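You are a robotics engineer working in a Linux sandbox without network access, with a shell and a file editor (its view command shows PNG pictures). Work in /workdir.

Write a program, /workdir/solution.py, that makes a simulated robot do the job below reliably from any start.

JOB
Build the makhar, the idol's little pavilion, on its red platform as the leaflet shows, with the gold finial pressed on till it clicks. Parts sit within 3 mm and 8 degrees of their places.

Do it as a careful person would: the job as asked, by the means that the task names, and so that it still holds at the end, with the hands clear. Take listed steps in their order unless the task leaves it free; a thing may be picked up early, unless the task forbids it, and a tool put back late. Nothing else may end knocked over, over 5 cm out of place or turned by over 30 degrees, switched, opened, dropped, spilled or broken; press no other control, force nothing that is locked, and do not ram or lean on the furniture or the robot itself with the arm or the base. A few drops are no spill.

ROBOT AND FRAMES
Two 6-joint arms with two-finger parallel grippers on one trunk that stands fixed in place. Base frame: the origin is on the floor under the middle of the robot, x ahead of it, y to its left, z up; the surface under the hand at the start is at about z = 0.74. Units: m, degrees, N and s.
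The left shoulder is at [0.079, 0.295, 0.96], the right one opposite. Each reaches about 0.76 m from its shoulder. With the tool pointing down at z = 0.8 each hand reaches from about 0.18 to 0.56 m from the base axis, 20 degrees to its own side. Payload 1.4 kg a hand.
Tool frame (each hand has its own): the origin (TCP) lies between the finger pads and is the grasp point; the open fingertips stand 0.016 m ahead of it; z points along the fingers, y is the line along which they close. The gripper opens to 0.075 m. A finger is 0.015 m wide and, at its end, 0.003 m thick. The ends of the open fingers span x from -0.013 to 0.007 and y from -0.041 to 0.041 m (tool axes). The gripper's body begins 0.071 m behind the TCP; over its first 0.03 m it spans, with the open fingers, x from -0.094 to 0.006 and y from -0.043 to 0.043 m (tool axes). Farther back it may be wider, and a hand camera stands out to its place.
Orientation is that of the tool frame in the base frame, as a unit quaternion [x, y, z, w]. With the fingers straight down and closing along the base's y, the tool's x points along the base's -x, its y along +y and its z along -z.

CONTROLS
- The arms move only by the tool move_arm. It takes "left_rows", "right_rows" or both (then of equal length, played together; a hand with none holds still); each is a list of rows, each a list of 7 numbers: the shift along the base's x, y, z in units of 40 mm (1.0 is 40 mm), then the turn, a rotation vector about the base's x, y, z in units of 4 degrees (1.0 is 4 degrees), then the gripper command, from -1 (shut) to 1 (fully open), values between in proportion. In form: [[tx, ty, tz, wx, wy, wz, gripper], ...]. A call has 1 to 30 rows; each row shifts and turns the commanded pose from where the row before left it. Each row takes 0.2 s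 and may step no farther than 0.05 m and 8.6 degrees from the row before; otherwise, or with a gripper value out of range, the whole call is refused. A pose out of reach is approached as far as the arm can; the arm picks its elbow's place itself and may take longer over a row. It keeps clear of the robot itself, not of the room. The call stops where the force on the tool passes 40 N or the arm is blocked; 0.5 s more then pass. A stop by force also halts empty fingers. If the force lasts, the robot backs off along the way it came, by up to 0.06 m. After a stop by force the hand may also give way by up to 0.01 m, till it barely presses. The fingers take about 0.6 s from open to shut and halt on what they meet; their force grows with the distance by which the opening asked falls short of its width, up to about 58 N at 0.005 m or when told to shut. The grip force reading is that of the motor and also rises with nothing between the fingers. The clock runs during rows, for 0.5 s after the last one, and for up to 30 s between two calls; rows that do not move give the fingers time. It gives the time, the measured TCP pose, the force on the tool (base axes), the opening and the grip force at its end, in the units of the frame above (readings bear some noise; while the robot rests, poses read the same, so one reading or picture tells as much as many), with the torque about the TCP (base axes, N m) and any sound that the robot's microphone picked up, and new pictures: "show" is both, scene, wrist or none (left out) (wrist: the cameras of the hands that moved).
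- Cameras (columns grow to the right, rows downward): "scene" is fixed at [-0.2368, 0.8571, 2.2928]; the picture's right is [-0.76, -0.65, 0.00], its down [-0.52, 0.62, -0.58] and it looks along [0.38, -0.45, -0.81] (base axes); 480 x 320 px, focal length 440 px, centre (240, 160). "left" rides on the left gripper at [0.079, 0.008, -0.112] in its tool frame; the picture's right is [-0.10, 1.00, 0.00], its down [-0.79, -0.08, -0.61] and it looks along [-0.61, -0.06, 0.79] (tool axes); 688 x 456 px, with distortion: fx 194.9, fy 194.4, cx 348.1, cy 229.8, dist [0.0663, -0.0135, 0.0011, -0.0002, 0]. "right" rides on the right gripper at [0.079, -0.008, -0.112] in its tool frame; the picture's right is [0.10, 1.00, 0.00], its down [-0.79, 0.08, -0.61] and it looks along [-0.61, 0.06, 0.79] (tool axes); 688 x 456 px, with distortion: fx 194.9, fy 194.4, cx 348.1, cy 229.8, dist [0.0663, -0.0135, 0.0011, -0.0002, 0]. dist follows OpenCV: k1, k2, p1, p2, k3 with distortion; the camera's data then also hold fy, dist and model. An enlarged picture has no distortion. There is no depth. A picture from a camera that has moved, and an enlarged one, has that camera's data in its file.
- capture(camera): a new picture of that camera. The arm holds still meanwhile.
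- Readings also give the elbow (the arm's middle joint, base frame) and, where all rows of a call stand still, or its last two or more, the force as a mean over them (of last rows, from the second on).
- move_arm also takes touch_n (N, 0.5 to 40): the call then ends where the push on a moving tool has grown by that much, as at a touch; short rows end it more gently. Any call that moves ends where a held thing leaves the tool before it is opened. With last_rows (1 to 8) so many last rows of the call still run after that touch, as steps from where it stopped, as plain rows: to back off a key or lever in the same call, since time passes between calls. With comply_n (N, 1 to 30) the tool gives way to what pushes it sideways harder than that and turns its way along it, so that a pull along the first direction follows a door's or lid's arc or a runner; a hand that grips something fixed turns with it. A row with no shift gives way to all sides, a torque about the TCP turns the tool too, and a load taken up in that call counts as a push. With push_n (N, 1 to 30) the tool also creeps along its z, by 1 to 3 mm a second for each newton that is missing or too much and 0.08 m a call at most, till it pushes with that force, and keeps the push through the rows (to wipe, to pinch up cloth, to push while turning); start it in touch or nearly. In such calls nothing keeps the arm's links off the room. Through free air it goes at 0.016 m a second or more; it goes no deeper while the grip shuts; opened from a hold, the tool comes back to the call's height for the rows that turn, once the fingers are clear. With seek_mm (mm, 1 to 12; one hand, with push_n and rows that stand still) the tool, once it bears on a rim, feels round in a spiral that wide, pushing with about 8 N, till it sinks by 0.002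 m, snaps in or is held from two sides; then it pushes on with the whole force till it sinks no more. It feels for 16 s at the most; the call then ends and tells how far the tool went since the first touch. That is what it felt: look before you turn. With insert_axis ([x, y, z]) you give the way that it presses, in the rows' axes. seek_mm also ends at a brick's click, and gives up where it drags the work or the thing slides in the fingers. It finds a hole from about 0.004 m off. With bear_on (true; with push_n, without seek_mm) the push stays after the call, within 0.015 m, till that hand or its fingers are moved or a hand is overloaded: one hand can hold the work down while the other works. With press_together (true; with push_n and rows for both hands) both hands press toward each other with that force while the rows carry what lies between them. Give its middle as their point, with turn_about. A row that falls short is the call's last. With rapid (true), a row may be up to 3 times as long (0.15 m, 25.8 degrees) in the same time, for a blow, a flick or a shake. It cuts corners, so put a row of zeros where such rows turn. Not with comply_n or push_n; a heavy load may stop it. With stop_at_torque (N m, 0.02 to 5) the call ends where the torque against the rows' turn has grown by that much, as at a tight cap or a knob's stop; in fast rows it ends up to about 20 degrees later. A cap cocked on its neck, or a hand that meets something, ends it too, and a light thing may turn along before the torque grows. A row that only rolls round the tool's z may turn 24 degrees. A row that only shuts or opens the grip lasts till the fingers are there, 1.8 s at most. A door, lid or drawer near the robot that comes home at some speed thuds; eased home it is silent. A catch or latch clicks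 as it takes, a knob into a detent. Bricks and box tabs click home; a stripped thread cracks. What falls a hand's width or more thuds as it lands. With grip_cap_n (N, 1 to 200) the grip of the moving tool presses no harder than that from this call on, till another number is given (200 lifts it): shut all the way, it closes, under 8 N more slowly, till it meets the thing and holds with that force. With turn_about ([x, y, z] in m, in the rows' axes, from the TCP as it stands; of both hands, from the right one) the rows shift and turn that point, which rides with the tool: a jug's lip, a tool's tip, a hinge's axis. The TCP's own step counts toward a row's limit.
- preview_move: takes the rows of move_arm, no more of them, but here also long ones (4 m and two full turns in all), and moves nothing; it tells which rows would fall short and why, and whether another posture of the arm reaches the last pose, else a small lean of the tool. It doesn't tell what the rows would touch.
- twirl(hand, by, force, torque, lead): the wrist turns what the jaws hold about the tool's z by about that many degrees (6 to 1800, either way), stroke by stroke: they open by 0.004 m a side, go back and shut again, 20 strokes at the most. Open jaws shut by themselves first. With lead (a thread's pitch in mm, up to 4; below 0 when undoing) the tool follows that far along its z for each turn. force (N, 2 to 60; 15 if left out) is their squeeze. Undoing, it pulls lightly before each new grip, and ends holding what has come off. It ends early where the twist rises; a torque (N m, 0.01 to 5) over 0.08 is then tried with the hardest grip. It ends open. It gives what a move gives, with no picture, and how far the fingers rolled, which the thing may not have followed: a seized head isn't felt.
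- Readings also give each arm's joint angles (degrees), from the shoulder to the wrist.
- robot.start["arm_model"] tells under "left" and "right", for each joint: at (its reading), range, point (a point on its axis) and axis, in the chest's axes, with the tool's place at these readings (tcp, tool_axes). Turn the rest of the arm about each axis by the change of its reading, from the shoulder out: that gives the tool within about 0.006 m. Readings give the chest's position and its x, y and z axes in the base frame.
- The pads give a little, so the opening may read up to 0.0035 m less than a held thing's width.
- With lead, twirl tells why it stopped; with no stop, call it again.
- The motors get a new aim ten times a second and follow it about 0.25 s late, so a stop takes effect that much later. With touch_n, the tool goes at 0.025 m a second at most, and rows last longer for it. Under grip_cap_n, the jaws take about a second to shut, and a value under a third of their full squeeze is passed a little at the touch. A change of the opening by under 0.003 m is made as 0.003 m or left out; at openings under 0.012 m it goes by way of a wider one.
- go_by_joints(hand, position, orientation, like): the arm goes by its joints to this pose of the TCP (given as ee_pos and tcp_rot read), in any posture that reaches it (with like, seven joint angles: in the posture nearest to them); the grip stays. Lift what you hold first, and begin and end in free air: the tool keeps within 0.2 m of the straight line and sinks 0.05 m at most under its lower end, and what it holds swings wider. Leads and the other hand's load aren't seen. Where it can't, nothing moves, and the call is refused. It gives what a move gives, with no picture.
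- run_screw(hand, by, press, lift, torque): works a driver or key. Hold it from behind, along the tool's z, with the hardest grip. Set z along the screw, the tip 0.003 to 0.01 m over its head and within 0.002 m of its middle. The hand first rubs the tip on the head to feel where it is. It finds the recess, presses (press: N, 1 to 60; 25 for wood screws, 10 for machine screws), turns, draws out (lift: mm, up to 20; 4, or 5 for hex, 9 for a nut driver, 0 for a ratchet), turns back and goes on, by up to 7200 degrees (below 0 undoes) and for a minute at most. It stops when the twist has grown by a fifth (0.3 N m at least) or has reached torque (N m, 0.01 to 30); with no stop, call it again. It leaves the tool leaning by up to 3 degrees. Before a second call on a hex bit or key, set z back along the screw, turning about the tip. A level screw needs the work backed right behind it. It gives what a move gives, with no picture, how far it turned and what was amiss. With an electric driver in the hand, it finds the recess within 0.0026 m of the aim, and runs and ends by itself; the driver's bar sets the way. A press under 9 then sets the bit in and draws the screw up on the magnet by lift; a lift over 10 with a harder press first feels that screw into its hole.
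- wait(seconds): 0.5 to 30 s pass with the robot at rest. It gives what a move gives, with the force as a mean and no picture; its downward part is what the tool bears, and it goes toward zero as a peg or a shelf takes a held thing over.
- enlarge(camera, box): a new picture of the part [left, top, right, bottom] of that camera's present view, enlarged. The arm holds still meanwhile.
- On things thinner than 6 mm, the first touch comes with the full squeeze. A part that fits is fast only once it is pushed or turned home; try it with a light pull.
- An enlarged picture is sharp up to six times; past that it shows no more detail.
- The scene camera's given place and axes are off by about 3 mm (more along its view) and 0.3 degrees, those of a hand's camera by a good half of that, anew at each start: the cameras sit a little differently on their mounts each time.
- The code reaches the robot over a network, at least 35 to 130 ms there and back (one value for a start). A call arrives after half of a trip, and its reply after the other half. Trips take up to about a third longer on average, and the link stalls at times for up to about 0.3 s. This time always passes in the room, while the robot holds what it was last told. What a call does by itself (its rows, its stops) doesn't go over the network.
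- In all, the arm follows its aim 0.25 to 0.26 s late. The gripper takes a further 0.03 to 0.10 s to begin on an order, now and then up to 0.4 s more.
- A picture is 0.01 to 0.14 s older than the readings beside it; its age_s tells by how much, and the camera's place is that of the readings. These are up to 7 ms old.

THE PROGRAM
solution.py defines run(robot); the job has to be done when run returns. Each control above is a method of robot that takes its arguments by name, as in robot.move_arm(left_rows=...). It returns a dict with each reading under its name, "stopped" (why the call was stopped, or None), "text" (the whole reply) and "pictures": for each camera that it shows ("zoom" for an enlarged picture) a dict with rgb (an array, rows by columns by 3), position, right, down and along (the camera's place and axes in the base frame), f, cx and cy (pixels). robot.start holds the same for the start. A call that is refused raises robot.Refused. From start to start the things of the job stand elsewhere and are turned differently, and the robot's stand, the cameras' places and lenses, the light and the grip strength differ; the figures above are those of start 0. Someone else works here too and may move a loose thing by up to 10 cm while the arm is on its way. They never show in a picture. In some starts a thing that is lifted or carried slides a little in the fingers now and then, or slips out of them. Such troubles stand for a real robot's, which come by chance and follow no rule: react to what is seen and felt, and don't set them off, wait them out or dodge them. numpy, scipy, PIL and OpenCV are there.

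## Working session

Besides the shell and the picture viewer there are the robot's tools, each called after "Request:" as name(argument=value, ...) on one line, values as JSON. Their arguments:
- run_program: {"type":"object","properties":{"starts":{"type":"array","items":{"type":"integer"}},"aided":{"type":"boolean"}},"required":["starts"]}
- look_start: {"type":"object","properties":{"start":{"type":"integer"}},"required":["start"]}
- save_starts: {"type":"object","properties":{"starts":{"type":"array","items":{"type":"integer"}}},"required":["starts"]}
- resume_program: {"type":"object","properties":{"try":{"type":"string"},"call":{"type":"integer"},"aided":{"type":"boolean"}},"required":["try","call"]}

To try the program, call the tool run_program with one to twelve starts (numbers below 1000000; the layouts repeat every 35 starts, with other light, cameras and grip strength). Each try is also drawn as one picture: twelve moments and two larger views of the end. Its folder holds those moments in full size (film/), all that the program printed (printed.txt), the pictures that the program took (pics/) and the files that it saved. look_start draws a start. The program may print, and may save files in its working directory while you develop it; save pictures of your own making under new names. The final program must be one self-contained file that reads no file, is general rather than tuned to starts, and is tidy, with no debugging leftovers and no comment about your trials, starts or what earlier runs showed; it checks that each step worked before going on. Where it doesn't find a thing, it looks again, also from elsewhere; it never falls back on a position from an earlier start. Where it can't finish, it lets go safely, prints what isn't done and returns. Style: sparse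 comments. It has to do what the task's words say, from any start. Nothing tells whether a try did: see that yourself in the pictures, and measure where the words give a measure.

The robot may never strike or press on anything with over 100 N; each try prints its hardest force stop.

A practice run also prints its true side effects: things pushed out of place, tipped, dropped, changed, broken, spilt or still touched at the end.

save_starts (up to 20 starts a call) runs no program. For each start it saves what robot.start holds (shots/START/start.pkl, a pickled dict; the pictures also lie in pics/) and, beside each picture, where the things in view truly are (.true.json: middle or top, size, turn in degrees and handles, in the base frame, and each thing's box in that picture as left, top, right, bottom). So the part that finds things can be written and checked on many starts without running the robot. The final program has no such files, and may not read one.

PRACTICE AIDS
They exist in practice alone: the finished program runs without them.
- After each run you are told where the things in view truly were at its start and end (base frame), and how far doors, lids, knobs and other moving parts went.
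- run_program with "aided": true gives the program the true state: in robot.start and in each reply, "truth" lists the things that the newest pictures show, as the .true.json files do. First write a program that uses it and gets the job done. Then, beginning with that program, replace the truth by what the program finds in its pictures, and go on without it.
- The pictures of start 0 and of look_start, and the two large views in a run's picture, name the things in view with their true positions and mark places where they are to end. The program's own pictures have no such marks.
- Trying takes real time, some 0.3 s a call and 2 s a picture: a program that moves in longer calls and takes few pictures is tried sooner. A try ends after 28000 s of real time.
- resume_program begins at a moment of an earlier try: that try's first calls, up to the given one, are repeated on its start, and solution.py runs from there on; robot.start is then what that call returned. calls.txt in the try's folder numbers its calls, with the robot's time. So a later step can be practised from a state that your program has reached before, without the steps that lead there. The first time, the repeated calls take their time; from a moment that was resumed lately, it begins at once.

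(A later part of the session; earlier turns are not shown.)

```bash
cd /workdir && cat src/arms.py src/eyes.py
```

```text
from reach import *


class Trouble(Exception):
    pass


def note(*words):  # dev
    print(note.calls + keep.shots, *words, file=note.file, flush=True)  # dev
note.file, note.calls = open("/dev/null", "w"), 0  # dev
def keep(picture, fit):  # dev
    if not keep.folder: return ""  # dev
    from draw import overlay  # dev
    keep.n += 1  # dev
    cv2.imwrite(f"{keep.folder}/{keep.n}.jpg", overlay(picture, [fit])[..., ::-1])  # dev
    keep.log.append((keep.n, picture.number, picture.T, picture.f, picture.c, fit.T, fit.quality, fit.shape.name))  # dev
    return f"#{keep.n}"  # dev
keep.folder, keep.n, keep.log, keep.shots = None, 0, [], 0  # dev


class Arms:
    """Moves the arms. Joints stick, so each one's command has to lead it by about SLACK +- STICK."""

    SLACK, STICK = rad([0, -0.22, -0.02, 0, 0, 0]), rad([0.27, 0.84, 0.58, 0.66, 0.58, 0.39])

    def __init__(self, robot, world):
        self.robot, self.world = robot, world
        self.random = np.random.default_rng(0)
        self.reply = robot.start
        world.take(robot.start)
        for hand in world.hands.values():
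            hand.aim, hand.jaw, hand.drag, hand.steps = hand.read, OPEN, np.zeros(6), 0

    def angles(self, hand):
        return joints(hand.base, hand.read, stretch=True)

    def lead(self, hand):
        return joints(hand.base, hand.aim, stretch=True) - self.angles(hand)

    def play(self, hand, aims, **options):
        """Commands a list of tool poses, one row each."""
        for first in range(0, len(aims), 30):
            rows, last = [], hand.aim
            for T in aims[first:first + 30]:
                d = difference(last, last[:3, 3], T)
                rows.append([float(v) for v in (*d[:3] / 0.04, *deg(d[3:]) / 4, 2 * hand.jaw / OPEN - 1)])
                last = T
            try:
                self.reply = self.robot.move_arm(**{hand.name + "_rows": rows}, **options)
            except self.robot.Refused as refusal:
                raise Trouble(f"a move was refused: {refusal}")
            self.world.take(self.reply)
            note.calls += 1  # dev
            hand.aim = last
            if self.reply["stopped"]:
                hand.aim = hand.read
                raise Trouble(self.reply["stopped"])

    def rows(self, hand, corners, pace):
        """Poses along straight lines in joint space, at most `pace` metres apart."""
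        poses = []
        for a, b in zip(corners, corners[1:]):
            fine = forward(hand.base, np.linspace(a, b, 9))
            shift = norm(np.diff(fine[:, :3, 3], axis=0), axis=1).max()
            angle = norm(rotvec(fine[1:, :3, :3] @ fine[:-1, :3, :3].transpose(0, 2, 1)), axis=1).max()
            n = 1 + int(8 * max(shift / pace, angle / rad(7.5)))
            poses += list(forward(hand.base, np.linspace(a, b, n + 1)[1:]))
        return poses

    def grip(self, hand, opening):
        hand.jaw = opening
        self.play(hand, [hand.aim] * 2)

    def step(self, hand, T, touching=False):
        """One short move towards the true tool pose T. In free air, what it misses by is learnt as drag."""
        q, lead = self.angles(hand), self.lead(hand)
        d = hand.joints_for(T) - q
        usual = self.SLACK + self.STICK * d / (abs(d) + rad(0.05))
        ahead = usual + hand.drag
        self.play(hand, self.rows(hand, [q + lead, q + ahead + 0.15 * d], 0.03) + self.rows(hand, [q + ahead + 0.15 * d, q + ahead + d], 0.008))
        if not touching:
            hand.steps += 1
            hand.drag += max(0.25, 0.6 / hand.steps) * (np.clip(self.lead(hand) - usual, -rad(3), rad(3)) - hand.drag)
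        note("STEP", hand.name, int(touching), *np.r_[deg(q), deg(lead), deg(ahead), deg(d), deg(self.angles(hand) - q)].round(3), "|", difference(T, T[:3, 3], hand.T) * np.repeat([1000, 57.3], 3))  # dev

    def miss(self, hand, T, points=((0, 0, 0),)):
        """How far points in the tool's frame are from where T puts them: across and up."""
        d = apply(hand.T, points) - apply(T, points)
        return np.array([norm(d[:, :2], axis=1).max(), abs(d[:, 2]).max()])

    def settle(self, hand, T, within, points=((0, 0, 0),), tries=5):
        """Steps until the miss is within so many mm, asking a little less each time."""
        for attempt in range(tries):
            if (self.miss(hand, T, points) < np.array(within) * MM * (1 + 0.15 * attempt)).all():
                break
            self.step(hand, T)

    def slide(self, hand, T, touching=False):
        """Goes along a straight line to T, correcting after each stride."""
        start = hand.T
        d = difference(start, start[:3, 3], T)
        n = 1 + int(norm(d[:3]) / (0.017 if touching else 0.027))
        for k in range(1, n + 1):
            self.step(hand, moved(start, start[:3, 3], d * k / n), touching)

    def relax(self, hand):
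        q = self.angles(hand)
        self.play(hand, self.rows(hand, [q + self.lead(hand), q], 0.02))

    def on_tool(self, hand):
        balls = tool_balls(hand.width)
        return balls if hand.load is None else np.vstack([balls, carry(part_balls(hand.load.shape), hand.load.local)])

    def balls(self, hand, T=None):
        return arm_balls(hand.root, joints(hand.root, hand.T if T is None else T, stretch=True), self.on_tool(hand))

    def route(self, hand):
        return Route(hand.root, self.on_tool(hand), self.world.things(hand.load), self.balls(self.world.other(hand)))

    def travel(self, hand, T):
        """Goes to T by a way that keeps clear of everything known."""
        ends = joints(hand.root, np.array([hand.T, T]), stretch=True)
        path = self.route(hand).find(*ends, self.random)
        if path is None:
            raise Trouble(f"no free way for the {hand.name} arm")
        corners = [self.angles(hand) + self.lead(hand)]
        for a, b in zip(path, path[1:]):
            corners += [hand.joints_for(forward(hand.root, q)) for q in np.linspace(a, b, 2 + int(abs(b - a).max() / rad(30)))[1:]]
        last = corners[-1] - corners[-2]
        corners[-1] = corners[-1] + self.SLACK + self.STICK * last / (abs(last) + rad(0.5)) + hand.drag * (hand.load is not None)
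        corners.insert(-1, corners[-1] - 0.2 * last)
        hand.drag, hand.steps = hand.drag * (0.3 if hand.load is None else 0.8), 0
        self.play(hand, self.rows(hand, corners[:-1], 0.03) + self.rows(hand, corners[-2:], 0.012))
        note("TRAVEL", hand.name, len(path), T[:3, 3], difference(T, T[:3, 3], hand.T) * np.repeat([1000, 57.3], 3))  # dev

    def rest_pose(self, hand):
        side = np.sign(hand.base[1])
        return tool_pose([0.26, side * 0.44, 1.03], side * rad(20), rad(10))

    def park(self, hand):
        if norm(self.rest_pose(hand)[:3, 3] - hand.T[:3, 3]) > 0.03:
            self.travel(hand, self.rest_pose(hand))

    def go(self, hand, T, *later):
        """Travels to T, after moving the other arm away if it is in the way there or at later poses."""
        other = self.world.other(hand)
        if other.load is None:
            if gaps(self.balls(hand, np.array([T, *later])), [], self.balls(other), floor=0).min() < 0.035:
                self.park(other)
            elif self.route(hand).find(*joints(hand.root, np.array([hand.T, T]), stretch=True), self.random, 16) is None:
                self.park(other)
        self.travel(hand, T)
from arms import *

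# tool position, heading and lean of the left hand; the right hand's are mirrored
TOUR = [(0.30, 0.28, 1.02, 0, 15), (0.29, 0.09, 1.0, -10, 20), (0.42, 0.14, 1.03, -45, 30), (0.46, 0.34, 1.04, 15, 30),
        (0.36, 0.50, 1.0, 50, 5), (0.27, 0.36, 0.98, -40, -5)]
WIDE = np.array([[70, 0], [618, 363]])
KIT = {"platform": 1, "roof": 1, "rack": 1, "board": 1, "leaflet": 1, "back panel": 1, "arch": 2, "pillar": 4, "beam": 2,
       "railing": 2, "seat": 1, "orange dome": 1, "green dome": 1, "corner dome": 4, "finial": 1}
FAMILY = [RED, ORANGE, YELLOW, YELLOW, GREEN, CREAM, WOOD]
CUBE = box(1, 1, (-1, 1))


def on_table(points):
    return (points[..., 0] > 0.16) & (points[..., 0] < 0.86) & (abs(points[..., 1]) < 0.85)


def white_balance(picture):
    """Gains that give the table top its usual colour."""
    u = np.stack(grid(np.arange(0, picture.size[0], 4), np.arange(0, picture.size[1] // 2, 4)), 1)
    spots = picture.on_plane(u, TABLE)
    u = u[on_table(spots) & (spots[:, 0] > 0.3)]
    c = picture.rgb[u[:, 1], u[:, 0]] + 1.0
    c = c[(c.max(1) < 248) & (c.min(1) > 0.62 * c.max(1))]
    if len(c) < 100:
        return np.ones(3)
    c = c[c[:, 2] > 0.6 * np.percentile(c[:, 2], 90)]
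    gains = np.clip([1.04, 1, 0.89] / np.median(c / c[:, 1:2], 0), 0.85, 1.18)
    return gains / gains.min()


@lru_cache(None)
def postures(name):
    """Many easy tool poses over the table."""
    q = np.random.default_rng(1).uniform(LOW, HIGH, (60000, 6)) * [0.75, 0.7, 1, 1, 0.6, 0.85]
    T = forward(BASE[name], q[strain(q) < 0.7])
    return T[(abs(T[:, 2, 3] - 1.02) < 0.2) & (T[:, 0, 3] > 0.18) & (T[:, 2, 2] < 0.2) & (T[:, 0, 2] > -0.5)]


class Eyes:
    def __init__(self, arms):
        self.arms, self.robot, self.world = arms, arms.robot, arms.world
        self.recent, self.moment = [], None
        for hand in self.world.hands.values():
            hand.lens = self.robot.start["pictures"][hand.name]
            hand.mount, hand.mount_known = inv(hand.read) @ camera_pose(hand.lens), False
            hand.finder = Picture(hand.lens, hand.camera)
            hand.gains = white_balance(hand.finder)

    def tour(self, hand):
        side = np.sign(hand.base[1])
        return [tool_pose([x, side * y, z], side * rad(yaw), rad(lean)) for x, y, z, yaw, lean in TOUR]

    def frame(self, hand, points):
        """The box round some points in the hand camera's own, distorted picture."""
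        p, lens = apply(inv(hand.camera), points), hand.lens
        xy = np.clip(p[:, :2] / np.maximum(p[:, 2:], 0.01), -1.7, 1.7)
        r2 = np.minimum((xy ** 2).sum(1, keepdims=True), 3.5)
        u = lens["f"] * xy * (1 + lens["dist"][0] * r2 + lens["dist"][1] * r2 ** 2) + [lens["cx"], lens["cy"]]
        return np.clip([u.min(0) - 3, u.max(0) + 3], 0, hand.finder.size)

    def shoot(self, hand, need):
        """An enlarged picture that covers the box `need`; one that was taken since the last move may serve."""
        if self.moment is not self.arms.reply:
            self.recent, self.moment = [], self.arms.reply
        size = hand.finder.size
        half = size / 2 * max(1 / 6, *(need[1] - need[0]) / size)
        for taker, (lo, hi), picture in self.recent:
            if taker is hand and (lo <= need[0]).all() and (hi >= need[1]).all() and hi[0] - lo[0] < 3 * half[0]:
                picture.T = hand.camera
                return picture
        middle = np.clip(need.mean(0), half, size - half)
        cut = np.array([np.floor(middle - half), np.ceil(middle + half)]).clip(0, size)
        reply = self.robot.enlarge(camera=hand.name, box=[int(v) for v in cut.ravel()])
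        picture = Picture(reply["pictures"]["zoom"], hand.camera, hand.gains)
        picture.number = keep.shots, hand.gains; keep.shots += 1  # dev
        self.recent = [(hand, cut, picture)] + self.recent[:5]
        return picture

    def check_mount(self, hand):
        """Corrects the camera's place on the hand by where it sees the fingertips."""
        if not hand.mount_known and hand.width > OPEN - 0.4 * MM:
            picture = self.shoot(hand, self.frame(hand, apply(hand.T, box(20, 58, (-20, 26), (-5, 0)) * MM)))
            picture.T = hand.mount
            fit = picture.fit(JAWS, np.eye(4), np.diag(loose(2.5, 0.03)), [])
            note("MOUNT", hand.name, round(fit.quality, 2), fit.T[:3, 3] / MM)  # dev
            if fit.quality > 0.75:
                hand.mount, hand.mount_known = inv(fit.T) @ hand.mount, True

    def sees(self, hand, body):
        """The points of a body's outline that are in view, and their share of the whole."""
        eye = hand.camera[:3, 3]
        points = apply(body.T, body.shape.edges(apply(inv(body.T), eye))[:, :3])
        points = points[::1 + len(points) // 60]
        hand.finder.T = hand.camera
        u = hand.finder.project(points)[0]
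        seen = (abs(u - hand.finder.c) < 0.45 * hand.finder.size).all(1)
        seen &= first_hit(eye, unit(points - eye), self.world.screens(hand, body.centre, body))[0] > norm(points - eye, axis=1) - 0.003
        return points[seen], seen.mean()

    def viewpoint(self, hand, bodies, elevation, unlike=(), keep_off=None):
        """A tool pose that shows some bodies well, from another side than the places `unlike`."""
        target, now = np.mean([b.centre for b in bodies], 0), hand.T
        tools = np.concatenate([[now], postures(hand.name)])
        cameras = tools @ hand.mount
        to = target - cameras[:, :3, 3]
        x, y, z = np.einsum("nij,ni->jn", cameras[:, :3, :3], unit(to))
        reach = 0.2 + 0.7 * max(b.shape.radius for b in bodies)
        cost = (np.log(norm(to, axis=1) / reach) / 0.5) ** 2 + 1.5 * x ** 2 + 3 * (y + 0.3) ** 2 + 9 * (z < 0.6)
        cost += ((deg(np.arcsin(-unit(to)[:, 2])) - elevation) / 28) ** 2 + sum(1.5 * (unit(to) @ unit(target - p)) ** 2 for p in unlike)
        q, route = joints(hand.root, tools, stretch=True), self.arms.route(hand)
        cost[1:] += 0.3 + 1.2 * route.length(q[1:], q[0])
        route.others = route.others if keep_off is None else keep_off.reshape(-1, 4)
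        order = np.argsort(cost)[:150]
        best = np.inf, None
        for k in order[route.gaps(q[order])[0].min(1) > 0.03]:
            if cost[k] < best[0]:
                hand.T = tools[k]
                best = min(best, (cost[k] + 5 * np.mean([(1 - self.sees(hand, b)[1]) ** 2 for b in bodies]), k))
        hand.T = now
        return best[0], None if best[1] is None else tools[best[1]]

    def look(self, hand, body):
        """Measures a body. Returns whether it is there; None if it's out of view."""
        points, share = self.sees(hand, body)
        if share < 0.2 or len(points) < 4:
            return None
        margin = 3 * np.sqrt(np.diag(self.world.spread(body, hand))[:3]) + 0.004
        picture = self.shoot(hand, self.frame(hand, (points[:, None] + margin * CUBE).reshape(-1, 3)))
        before = body.T, hand.T  # dev
        fit = self.world.track(picture, hand, body)
        fit.shape = body.shape  # dev
        note("LOOK", hand.name, body.name, "share %.2f n %d q %.2f s %.0f" % (share, fit.count, fit.quality, fit.surprise), difference(before[0], apply(before[0], body.shape.centre), fit.T) * np.repeat([1000, 57.3], 3), getattr(fit, "shaken", "") if fit.good else "MISS", keep(picture, fit))  # dev
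        if not fit.good and (share < 0.45 or fit.count < 30 or norm(body.centre - picture.T[:3, 3]) > 0.55):
            return None
        body.misses += not fit.good
        return fit.good

    def blobs(self, hand, paint):
        """Where patches of a paint lie that no known thing explains, and their areas."""
        picture = self.shoot(hand, WIDE)
        mask = (cv2.blur(PAINTS[paint, colour_index(picture.rgb)], (3, 3)) > (0.8 if paint == WOOD else 0.45)).astype(np.uint8)
        u = np.argwhere(mask)[:, ::-1]
        stray = ~on_table(picture.on_plane(u, TABLE + 0.012))
        mask[u[stray, 1], u[stray, 0]] = 0
        for shape, T in self.world.things(*[b for b in self.world.bodies if b.misses]):
            for solid in shape.solids:
                corners, z = picture.project(apply(T, solid.points))
                if z.min() > 0.01 and (FAMILY[solid.paint] == paint or solid.paint == CREAM and paint in (YELLOW, RED)):
                    hull = cv2.convexHull(np.rint(corners).astype(np.int32))
                    cv2.polylines(cv2.fillConvexPoly(mask, hull, 0), [hull], True, 0, 3)
        mask = cv2.morphologyEx(mask, cv2.MORPH_CLOSE, np.ones((3, 3)))
        mask = cv2.morphologyEx(mask, cv2.MORPH_OPEN, np.ones((3, 3)))
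        count, labels = cv2.connectedComponents(mask)
        found = []
        for k in range(1, count):
            u = np.argwhere(labels == k)[:, ::-1]
            spots = picture.on_plane(u, TABLE + 0.012)
            spot = np.average(spots, 0, picture.project(spots)[1] ** 3)
            ray = spot - picture.T[:3, 3]
            found.append((spot, len(u) * (ray @ picture.T[:3, 2]) ** 3 / norm(ray) / picture.f ** 2))
        return sorted(found, key=lambda blob: -blob[1])

    def trials(self, hand, spot, shape):
        """Fits of a shape in its resting poses on the ray to `spot`."""
        eye, fixed = hand.camera[:3, 3], shape.name in FIXTURES

        def along(height):
            return eye + (spot - eye) * (height - eye[2]) / (spot[2] - eye[2])

        grounds = [TABLE if fixed else self.world.ground(along(TABLE + 0.02) + 0.6 * shape.radius * out) for out in spokes(5)]
        grounds += [TABLE + 0.012] * 5 * (not fixed and not self.world.named("board" if spot[1] > 0 else "rack"))
        ground, uneven, poses = np.mean(grounds), np.ptp(grounds) > 0.003 or shape.name == "arch", []
        for k, T in enumerate(shape.rests):
            yaws = np.arange(0, 360 if k else 360 / len(symmetries(shape)), 20 if shape.radius < 0.03 else 10 if k else 7.5)
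            yaws = {"rack": [0], "board": [0], "leaflet": [-98, -90, -82]}.get(shape.name, yaws)
            poses.append(pose(along(ground + apply(T, shape.middle)[2]) * [1, 1, 0] + ground * UP, yaw=rad(yaws)) @ T)
        corners = np.vstack([apply(T, shape.middle + 1.35 * (shape.corners - shape.middle)) for T in np.vstack(poses)])
        picture = self.shoot(hand, self.frame(hand, corners))
        k = int(np.log2(max(shape.radius * picture.f / picture.project(spot)[1] / 13, 1)))
        exact = fixed and shape.name != "leaflet"
        variances = loose(0.2, [0.1, 0.1, 6]) if exact else loose(5, 9) if uneven else loose(1, [2, 2, 9])
        variances[:2] = max(0.015, shape.radius / 6) ** 2
        prior = np.linalg.inv(np.diag(variances) + self.world.spread(hand, None, spot))
        rough = [sorted((picture.sweep(shape, T, k) for T in group), key=lambda found: -found[0])[:3] for group in poses]
        passes = [(j, 9) for j in range(max(k - 2, 1), -1, -1)] + [(0, 5)]
        for rank, (score, T) in [found for group in rough for found in enumerate(group)]:
            if score >= (0.85 if rank else 0.5) * max(group[0][0] for group in rough):
                fit = picture.refine(shape, T, prior, np.zeros(6), self.world.screens(hand, T[:3, 3]), passes)
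                fit.quality *= fit.count > 0.6 * len(picture.outline(shape, fit.T, [], 3)[0])
                fit.shape, fit.guess, fit.variances = shape, T, variances
                fit.picture = picture  # dev
                yield fit

    def identify(self, hand, spot, shapes):
        fits = [fit for shape in shapes for fit in self.trials(hand, spot, shape)]
        fit = max(fits, key=lambda f: (f.quality - 0.45 - 0.003 * f.surprise + 0.05 * (f.T[2, 2] > 0.8)) * f.count)
        name, world = fit.shape.name, self.world
        note("IDENT", hand.name, spot[:2].round(3), name, "n %d q %.2f s %.0f tilt %.0f" % (fit.count, fit.quality, fit.surprise, deg(np.arccos(min(1, fit.T[2, 2])))), {s.name: round(float(max(f.quality for f in fits if f.shape is s)), 2) for s in shapes}, keep(fit.picture, fit))  # dev
        if fit.quality < 0.63 or fit.count < 30 or fit.surprise > 40 or not (fit.shape.round or name in self.missing()):
            return
        body = world.add(name, fit.T if name == "leaflet" else fit.guess, fit.variances)
        if name != "leaflet":
            world.sighted(body, hand, fit)
        for old in sorted([b for b in world.bodies if b.misses and not b.placed], key=lambda b: norm(b.centre - body.centre)):
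            same = FAMILY[old.shape.paint] == FAMILY[body.shape.paint] and norm(old.centre - body.centre) < 0.02
            if same or old.name == name and len(world.named(name)) > KIT[name]:
                world.forget(old)
        if name == "rack":
            parts = [world.add(part, body.T @ pose(np.array([x, y, z]) * MM, yaw=rad(yaw)), loose([1.5, 1.5, 0.5], 0.7), body)
                     for part, x, y, z, yaw in RACK_PLACES]
            self.confirm(hand, parts)
            if sum(b.hits - 2 * b.misses for b in parts) < 2:
                for wrong in parts + [body]:
                    world.forget(wrong)

    def missing(self):
        return [name for name, count in KIT.items() if sum(not b.doubtful for b in self.world.named(name)) < count]

    def confirm(self, hand, bodies):
        for body in sorted(bodies, key=lambda b: list(KIT).index(b.name)):
            if body.name != "leaflet" and self.look(hand, body) is False and body.misses > max(2 * body.hits - 2, 1) and not body.placed:
                note("FORGET", body.name)  # dev
                self.world.forget(body)

    def search(self, hand):
        """Looks for the missing things in what this hand's camera shows now."""
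        for turn_, paint in enumerate((RED, WOOD, RED, ORANGE, GREEN, YELLOW)):
            names = [name for name in KIT if FAMILY[SHAPES[name].paint] == paint and (turn_ or name == "platform")]
            for spot, area in self.blobs(hand, paint)[:9] if set(names) & set(self.missing()) else ():
                barred = ["rack" if spot[1] > 0 else "board"] + [name for name in FIXTURES if name not in self.missing()]
                barred += [place[0] for place in RACK_PLACES if not self.world.named("rack")]
                shapes = [SHAPES[name] for name in names if 0.25 < area / SHAPES[name].area < 2.6 and name not in barred]
                if any(s.name in self.missing() for s in shapes) and norm(spot - hand.camera[:3, 3]) < 0.66 + 8 * area:
                    self.identify(hand, spot, shapes)

    def survey(self):
        """Tours the table with both hands until each part has been seen from two places."""
        for k in range(len(TOUR)):
            for hand in self.world.hands.values():
                if k > 1 and not self.missing() and all(b.hits > 1 or b.name == "leaflet" for b in self.world.bodies):
                    return
                self.arms.go(hand, self.tour(hand)[k])
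                note("TOUR", hand.name, k, self.missing())  # dev
                self.check_mount(hand)
                self.confirm(hand, [b for b in self.world.bodies if b.hits < 3 or b.misses or b.name in ("platform", "roof", "rack")])
                self.search(hand)
```

```bash
cd /workdir && cat src/plans.py src/job.py
```

```text
from eyes import *

# the leaflet's steps: part, its places on the platform, height, heading, how deep it goes on
STEPS = [("seat", [PEG_AT], DECK, 0, 10), ("back panel", [(0, 55)], DECK - 12, 0, 12), ("railing", [(-78, 0), (78, 0)], DECK - 12, 90, 12),
         ("pillar", POSTS, DECK, 0, 16.8), ("beam", [(-78, 0), (78, 0)], 178, 90, 45), ("arch", [(0, 55), (0, -55)], 190, 0, 33),
         ("roof", [(0, 0)], 202, 0, 21), ("corner dome", POSTS, 208, 0, 15), ("orange dome", [(0, 0)], 228, 0, 58),
         ("green dome", [(0, 0)], 251.6, 0, 34.4), ("finial", [(0, 0)], 272.2, 0, 13.8)]


class Goal:
    def __init__(self, name, at, z, yaw, depth):
        self.name, self.local, self.depth = name, pose(np.r_[at, z] * MM, yaw=rad(yaw)), depth * MM
        self.part, self.slack = None, 0.7 if name in ("railing", "back panel") else 1.0


class Planner:
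    """Chooses hands and grasps, with a stop on the table or a handover where one grasp won't do."""

    def __init__(self, arms):
        self.arms, self.world = arms, arms.world

    def rated(self, site, shape, grasps):
        return site.rate(shape, grasps, [hand.root for hand in self.world.hands.values()])

    def target(self, goal, platform):
        return Site("goal", platform @ goal.local, goal.depth + 0.015)

    def clearings(self, part):
        """A few level, empty spots to put a part down on."""
        front = max(b.T[0, 3] for b in self.world.named("rack", "board")) - 0.2
        spots = np.stack(grid(np.arange(front + part.shape.radius, 0.56, 0.015), np.arange(-0.6, 0.6, 0.015), 0), 1)
        room = np.full(len(spots), 0.08)
        for body in self.world.bodies:
            local = apply(inv(body.T), spots + body.centre[2] * UP)
            outside = np.maximum(body.shape.lo - local, local - body.shape.hi)
            if body is not part:
                room = np.minimum(room, (abs(outside[:, :2].max(1)) + 0.015 if body.name == "board" else outside.max(1)) - part.shape.radius)
        found = {(norm(spots[:, :2] - [0.36, y], axis=1) - 2 * room + (room < 0.022)).argmin() for y in (0, 0.14, -0.14)}
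        return [spots[k] + self.world.ground(spots[k], part) * UP for k in found if room[k] > 0.022]

    def stops(self, part):
        sites, shape = [], part.shape
        for spot in self.clearings(part):
            for k, T in enumerate(shape.rests):
                feet = apply(T, shape.corners)
                steady = np.ptp(feet[feet[:, 2] < 0.3 * MM], axis=0)[:2].min() > apply(T, shape.middle)[2]
                if steady or shape.round and k == len(shape.rests) - 1:
                    for yaw in np.arange(0, 360 if k else 360 / len(symmetries(shape)), 45):
                        sites.append(Site("table", pose(spot, yaw=rad(yaw)) @ T, 0.03, 2 if steady else 4))
        return sites

    def handovers(self, part, grasps, holds, things):
        """Sites at which the other hand can take a part from one of the holds (cost, hand, grasp, width, pick)."""
        sites = []
        for cost, hand, grasp, width, pick in holds:
            side = np.sign(hand.base[1])
            x, z, yaw, lean, roll = grid((0.3, 0.38, 0.46), (0.92, 1.02, 1.12), (-20, -50, -80), (20, 50, 85), (-80, -40, 0, 40, 80))
            tools = tool_pose((0, 0, 0), side * rad(yaw), rad(lean)) @ turn(UP, roll)
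            tools = shifted(tools, np.stack([x, 0 * x, z], 1) - tools[:, :3, :3] @ apply(inv(grasp), part.shape.centre))
            q = joints(hand.root, np.stack([tools, shifted(tools, -FAR * tools[:, :3, 2])], 1))
            effort, seen = strain(q).mean(1), set()
            on_tool = np.vstack([tool_balls(min(width + 0.013, OPEN)), carry(part_balls(part.shape), inv(grasp))])
            for k in np.argsort(effort):
                kind = yaw[k], lean[k], roll[k]
                if effort[k] < 1 and kind not in seen and len(seen) < 60 / len(holds) and gaps(arm_balls(hand.root, q[k], on_tool), things).min() > 0.03:
                    seen.add(kind)
                    site = Site("air", tools[k] @ inv(grasp), 0, cost + effort[k] + 2.5)
                    site.hands, site.giver = [self.world.other(hand).name], (pick, tools[k])
                    site.others = arm_balls(hand.root, q[k], on_tool[:len(TOOL)]).reshape(-1, 4) + [0, 0, 0, 0.004]
                    sites.append(self.rated(site, part.shape, grasps))
        return sites

    def onward(self, part, sources, target, things, best=(np.inf, [])):
        """The cheapest chain from some sites to the target, with up to two stops on the table."""
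        best, stops = min(best, cheapest_chain([sources, [target]], things, best[0]), key=lambda found: found[0]), []
        for count in (1, 2):
            if best[0] > min(site.extra for site in sources) + 3.5 * count:
                stops = stops or [self.rated(site, part.shape, target.grasps) for site in self.stops(part)]
                best = min(best, cheapest_chain([sources] + [stops] * count + [[target]], things, best[0]), key=lambda found: found[0])
        return best

    def from_rest(self, part, target):
        """The cost of bringing a lying or standing part to the target, and the first grasp."""
        things, grasps = self.world.things(part), grasps_of(part.shape)
        self.rated(target, part.shape, grasps)
        for skews in ([0], [-12, 12, -24, 24]):
            sources = [self.rated(Site("rest", part.T, 0.03, abs(skew) / 8, skew), part.shape, grasps) for skew in skews]
            cost, legs = self.onward(part, sources, target, things)
            self.legs = legs  # dev
            first = legs[0][0] if legs else None
            holds = [hold for site in sources for hold in self.holds(site, things)] if cost > 4 and part.shape.radius > 0.035 else []
            if holds:
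                airs = self.handovers(part, grasps, sorted(holds, key=lambda hold: hold[0])[:6], things)
                cost, legs = self.onward(part, airs, target, things, (cost, [])) if airs else (cost, [])
                first = legs[0][0].site.giver[0] if legs else first
                self.legs = legs or self.legs  # dev
            if first:
                break
        return cost, first

    def holds(self, site, things):
        """A few good and unlike ways to pick a part up."""
        found, extra = [], np.tile(site.grasps.costs, (2, 1))
        while len(found) < 6:
            total = site.cost.min(2) + extra
            h, g = np.unravel_index(total.argmin(), total.shape)
            if total[h, g] == np.inf:
                break
            if site.settle(h, g, extra[h], things):
                pick, tools = Move(site, h, g), site.grasps.tools
                found.append((total[h, g] + site.extra, self.world.hands[pick.hand], tools[g], pick.width, pick))
                extra[h, norm((tools - tools[g]) * [1, 1, 1, 30], axis=(1, 2)) < 0.9] = np.inf
        return found

    def from_hand(self, hand, target, patience):
        """What to do with a held part: a move that leaves it somewhere, or one by which the other hand takes it."""
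        part = hand.load
        things, grasp = self.world.things(part), Grasps([inv(part.local)], [None], [hand.width + MM], [0])

        def leave(site):
            site = self.rated(site.for_hand(hand.name), part.shape, grasp)
            h = HANDS.index(hand.name)
            while site.cost.min() < np.inf and not site.settle(h, 0, np.zeros(1), things):
                pass
            return site.cost.min(), Move(site, h, 0)

        cost, move = leave(target)
        if cost < 3.5 + patience:
            return move
        grasps, sources = grasps_of(part.shape), []
        for site in self.stops(part):
            effort, site.giver = leave(site)
            if effort < np.inf:
                site.extra += effort
                sources.append(self.rated(site, part.shape, grasps))
        if part.shape.radius > 0.035:
            sources += self.handovers(part, grasps, [(0, hand, inv(part.local), hand.width, None)], things)
        legs = self.onward(part, sources, self.rated(target, part.shape, grasps), things, (cost - patience, []))[1] if sources else []
        if legs:
            return legs[0][0] if legs[0][0].site.kind == "air" else legs[0][0].site.giver
        return move if cost < np.inf else min([site for site in sources if site.kind == "table"], key=lambda site: site.extra, default=target).giver
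from plans import *


def drawn_back(T, distance=FAR):
    return shifted(T, -distance * T[:3, 2])


def aligned(shape, T, like):
    """The pose T, turned by the symmetry that brings it nearest to `like`."""
    if shape.round:
        x = like[:3, 0] @ T[:3, :3]
        return T @ pose(yaw=np.arctan2(x[1], x[0]))
    turned = T @ symmetries(shape)
    return turned[(turned[:, :3, :3] * like[:3, :3]).sum((1, 2)).argmax()]


def offset(shape, T, wanted):
    """How far a pose is from the wanted one, in mm and degrees."""
    d = difference(wanted, apply(wanted, shape.centre), aligned(shape, T, wanted))
    return np.array([norm(d[:3]) / MM, deg(norm(d[3:]))])


class Builder:
    def __init__(self, robot):
        self.world = World()
        self.arms = Arms(robot, self.world)
        self.eyes, self.planner = Eyes(self.arms), Planner(self.arms)
        self.hands = list(self.world.hands.values())
        self.goals = [Goal(name, at, *rest) for name, places, *rest in STEPS for at in places]

    @property
    def platform(self):
        return self.world.named("platform")[0]

    def guides(self, goal):
        """The bodies that a part goes on to, and where it meets them in the platform's frame."""
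        if goal.local[2, 3] < 0.1:
            return [(self.platform, np.zeros(3))]
        if goal.local[2, 3] > 0.22:
            return [(g.part, g.local[:3, 3]) for g in self.goals if g.name == "roof"]
        return [(g.part, g.local[:3, 3]) for g in self.goals
                if g.name == "pillar" and (abs(apply(inv(goal.local), g.local[:3, 3])) < SHAPES[goal.name].hi)[:2].all()]

    def seat(self, goal):
        """Where a part belongs, given how its pins really stand."""
        T, height = self.platform.T, goal.local[2, 3] + goal.depth
        lean = [apply(body.T, (height - foot[2]) * UP) - apply(T, [*foot[:2], height]) for body, foot in self.guides(goal)]
        return shifted(T @ goal.local, np.mean(lean, 0) * [1, 1, 0])

    def pick(self, part, move):
        hand, arms, world = self.world.hands[move.hand], self.arms, self.world
        grasp, giver = inv(move.T) @ move.tool, part.parent if part.parent in self.hands else None

        def target():
            return aligned(part.shape, part.T, move.T) @ grasp

        note("PICK", part.name, hand.name, move.site.kind, move.tool[:3, 3], "lean %.0f" % deg(np.arccos(-move.tool[2, 2])), "grasp", grasp[:3, 3] / MM, grasp[:3, 2])  # dev
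        hand.jaw = move.opening
        arms.go(hand, drawn_back(target()), target())
        for distance in (0.018, 0):
            if self.eyes.look(hand, part) is False and distance:
                raise Trouble(f"the {part.name} isn't where it was")
            if part.parent is None:
                world.rest(part)
            if giver is None and (offset(part.shape, part.T, move.T) > (8, 15)).any():
                raise Trouble(f"the {part.name} has moved")
            arms.step(hand, drawn_back(target(), distance))
        arms.settle(hand, target(), (1.3, 1.5), tries=3)
        if arms.miss(hand, target()).max() > 0.004:
            raise Trouble(f"the fingers don't get round the {part.name}")
        arms.grip(hand, 0)
        note("WIDTH %.1f for %.1f" % (hand.width / MM, move.width / MM))  # dev
        if not -0.005 < hand.width - move.width < 0.003 or hand.width < 0.003:
            world.shake(part, 3)
            arms.grip(hand, move.opening)
            raise Trouble(f"the grip on the {part.name} failed")
        world.clamp(part, hand, move.contact, move.axis)
        if giver:
            giver.load = None
            arms.grip(giver, min(giver.width + 0.014, OPEN))
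            arms.slide(giver, drawn_back(giver.T))
        else:
            arms.slide(hand, shifted(hand.T, move.site.rise * UP))
        world.shake(part, 0.7)
        self.eyes.look(hand, part)
        note("HELD", offset(part.shape, part.local, inv(grasp)), "width %.1f" % (hand.width / MM))  # dev

    def let_go(self, hand, parent=None):
        part, hand.load = hand.load, None
        self.world.attach(part, parent)
        self.world.shake(part, 1.5)
        self.arms.grip(hand, min(hand.width + 0.014, OPEN))
        self.arms.slide(hand, drawn_back(hand.T))

    def lower(self, hand, tool_at, height):
        """Goes down from a height till the part bears. Returns how far that was above the pose `tool_at(0)`."""
        def above():
            return hand.T[2, 3] - tool_at(0)[2, 3]

        while height > 0:
            height = height - 0.016 if height > 0.021 else 0.004 if height > 0.009 else -0.001
            self.arms.step(hand, tool_at(height), touching=True)
            for push in (0.002, 0.005):
                if above() > max(height + 0.004, 0.001):
                    self.arms.step(hand, tool_at(height - push), touching=True)
            if above() > height + 0.005:
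                break
        return above()

    def put_down(self, hand, move):
        part = hand.load

        def tool_at(height):
            return shifted(move.T, height * UP) @ inv(part.local)

        note("DOWN", part.name, hand.name, move.T[:3, 3], move.T[:3, 2])  # dev
        self.arms.go(hand, tool_at(move.site.rise), move.tool, drawn_back(move.tool))
        for body in (self.platform, part):
            self.eyes.look(hand, body)
        self.lower(hand, tool_at, move.site.rise)
        self.let_go(hand)
        self.eyes.look(hand, part)
        self.world.rest(part)

    def post_observer(self, hand, bodies, tools):
        """Brings the other hand's camera to where it can watch this hand work at some poses."""
        observer, now = self.world.other(hand), hand.T
        hand.T = tools[0]
        cost, T = self.eyes.viewpoint(observer, bodies, 30, [hand.camera[:3, 3]], self.arms.balls(hand, np.array([*tools, now])))
        hand.T = now
        note("OBSERVER %.1f" % cost, None if T is None else T[:3, 3])  # dev
        if T is not None and norm(T - observer.T) > 0.01:
            observer.jaw = OPEN
            self.arms.travel(observer, T)

    def watch(self, hand, bodies):
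        for watcher in (hand, self.world.other(hand)):
            for body in bodies:
                self.eyes.look(watcher, body)

    def insert(self, hand, goal, move):
        part, arms, world = hand.load, self.arms, self.world
        guides = [body for body, _ in self.guides(goal)]
        ends = np.array([[way * 0.85 * part.shape.hi[0] * (not part.shape.round and part.name != "seat"), 0, 0] for way in (-1, 1)])

        def tool_at(height):
            return shifted(aligned(part.shape, self.seat(goal), move.tool @ part.local), height * self.platform.T[:3, 2]) @ inv(part.local)

        def above():
            return part.T[2, 3] - self.seat(goal)[2, 3]

        note("INSERT", part.name, hand.name, goal.local[:3, 3], "lean %.0f" % deg(np.arccos(-move.tool[2, 2])), deg(joints(hand.root, move.tool)))  # dev
        self.post_observer(hand, [part] + guides, [tool_at(goal.depth + 0.005), tool_at(goal.depth + 0.04), tool_at(0), drawn_back(tool_at(0))])
        if self.eyes.look(world.other(hand), self.platform) is False:
            raise Trouble("the platform isn't where it was")
        arms.go(hand, tool_at(goal.depth + 0.018))
        for attempt in range(6):
            world.shake(part, 0.5)
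            self.watch(hand, guides + [part])
            hover = tool_at(goal.depth + 0.004)
            far = arms.miss(hand, hover).max() > 0.008
            arms.settle(hand, hover, (goal.slack, 1.8), apply(part.local, ends))
            if far:
                self.watch(hand, guides[:2] + [part])
                arms.settle(hand, tool_at(goal.depth + 0.004), (goal.slack, 1.8), apply(part.local, ends))
            note("HOVER", difference(hand.T, part.T[:3, 3], tool_at(goal.depth)) * np.repeat([-1000, -57.3], 3), "sd", np.sqrt(np.diag(world.spread(part, guides[0], part.T[:3, 3])))[:3] / MM)  # dev
            for height in (goal.depth - 0.006, goal.depth - 0.008):
                if above() > goal.depth - 0.0045:
                    arms.step(hand, tool_at(height), touching=True)
            note("ENTRY", difference(hand.T, part.T[:3, 3], tool_at(goal.depth)) * np.repeat([-1000, -57.3], 3))  # dev
            if above() < goal.depth - 0.0045 and self.lower(hand, tool_at, above()) < 0.003:
                break
            note("BLOCKED %.1f of %.1f" % (above() / MM, goal.depth / MM))  # dev
            if part.name == "finial" and above() < goal.depth - 0.003:
                break
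            arms.slide(hand, tool_at(goal.depth + 0.004), touching=True)
        else:
            raise Trouble(f"the {part.name} won't go in")
        note("SEATED", difference(hand.T, part.T[:3, 3], tool_at(0)) * np.repeat([-1000, -57.3], 3))  # dev
        if part.name == "finial":
            self.press(hand, goal, tool_at)
        self.let_go(hand, self.platform)
        self.watch(hand, [self.platform, part])
        off = offset(part.shape, part.local, goal.local)
        note("PLACED", part.name, off, difference(goal.local, goal.local[:3, 3], aligned(part.shape, part.local, goal.local)) * np.repeat([1000, 57.3], 3), part.misses)  # dev
        if part.misses > 1 or (off > (2.5, 6)).any():
            raise Trouble(f"the {part.name} doesn't sit right")
        goal.part, part.placed = part, True

    def press(self, hand, goal, tool_at):
        self.checkpoint("press", hand, goal)  # dev

    def checkpoint(self, *words):  # dev
        pass  # dev

    def advance(self, goal, patience):
        """Takes the next step towards filling a goal."""
        target = self.planner.target(goal, self.platform.T)
        hand = next((h for h in self.hands if h.load), None)
        if hand is None:
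            parts = [b for b in self.world.named(goal.name) if not b.placed and not b.misses]
            plans = [(*self.planner.from_rest(part, target), part) for part in parts]
            cost, move, part = min(plans, key=lambda plan: plan[0], default=(0, None, None))
            note("PLAN", goal.name, [round(float(p[0]), 1) for p in plans])  # dev
            if move is None:
                raise Trouble(f"no {goal.name} is within reach")
            return self.pick(part, move)
        move = self.planner.from_hand(hand, target, patience)
        if move is None:
            raise Trouble(f"there's nowhere to take the {goal.name}")
        if move.site.kind == "air":
            self.arms.go(hand, move.site.giver[1])
            self.pick(hand.load, move)
        elif move.site.kind == "table":
            self.put_down(hand, move)
        else:
            self.insert(hand, goal, move)

    def recover(self):
        for hand in self.hands:
            if hand.load and hand.width < 0.003:
                self.world.attach(hand.load, None)
                hand.load.misses, hand.load = 1, None
        if self.eyes.missing():
            self.eyes.survey()

    def build(self):
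        if not self.world.bodies:
            self.eyes.survey()
        for name, *_ in STEPS:
            side = -1 if name in [place[0] for place in RACK_PLACES] else 1
            for goal in sorted([g for g in self.goals if g.name == name], key=lambda g: (self.platform.T @ g.local)[:2, 3] @ [-1, 0.3 * side]):
                if goal.part is None: self.checkpoint(name)  # dev
                for attempt in range(8):
                    if goal.part:
                        break
                    try:
                        self.advance(goal, 0.5 * attempt)
                    except Trouble as trouble:
                        note("TROUBLE", trouble)  # dev
                        self.recover()
                else:
                    raise Trouble(f"the {name} isn't in place")
```

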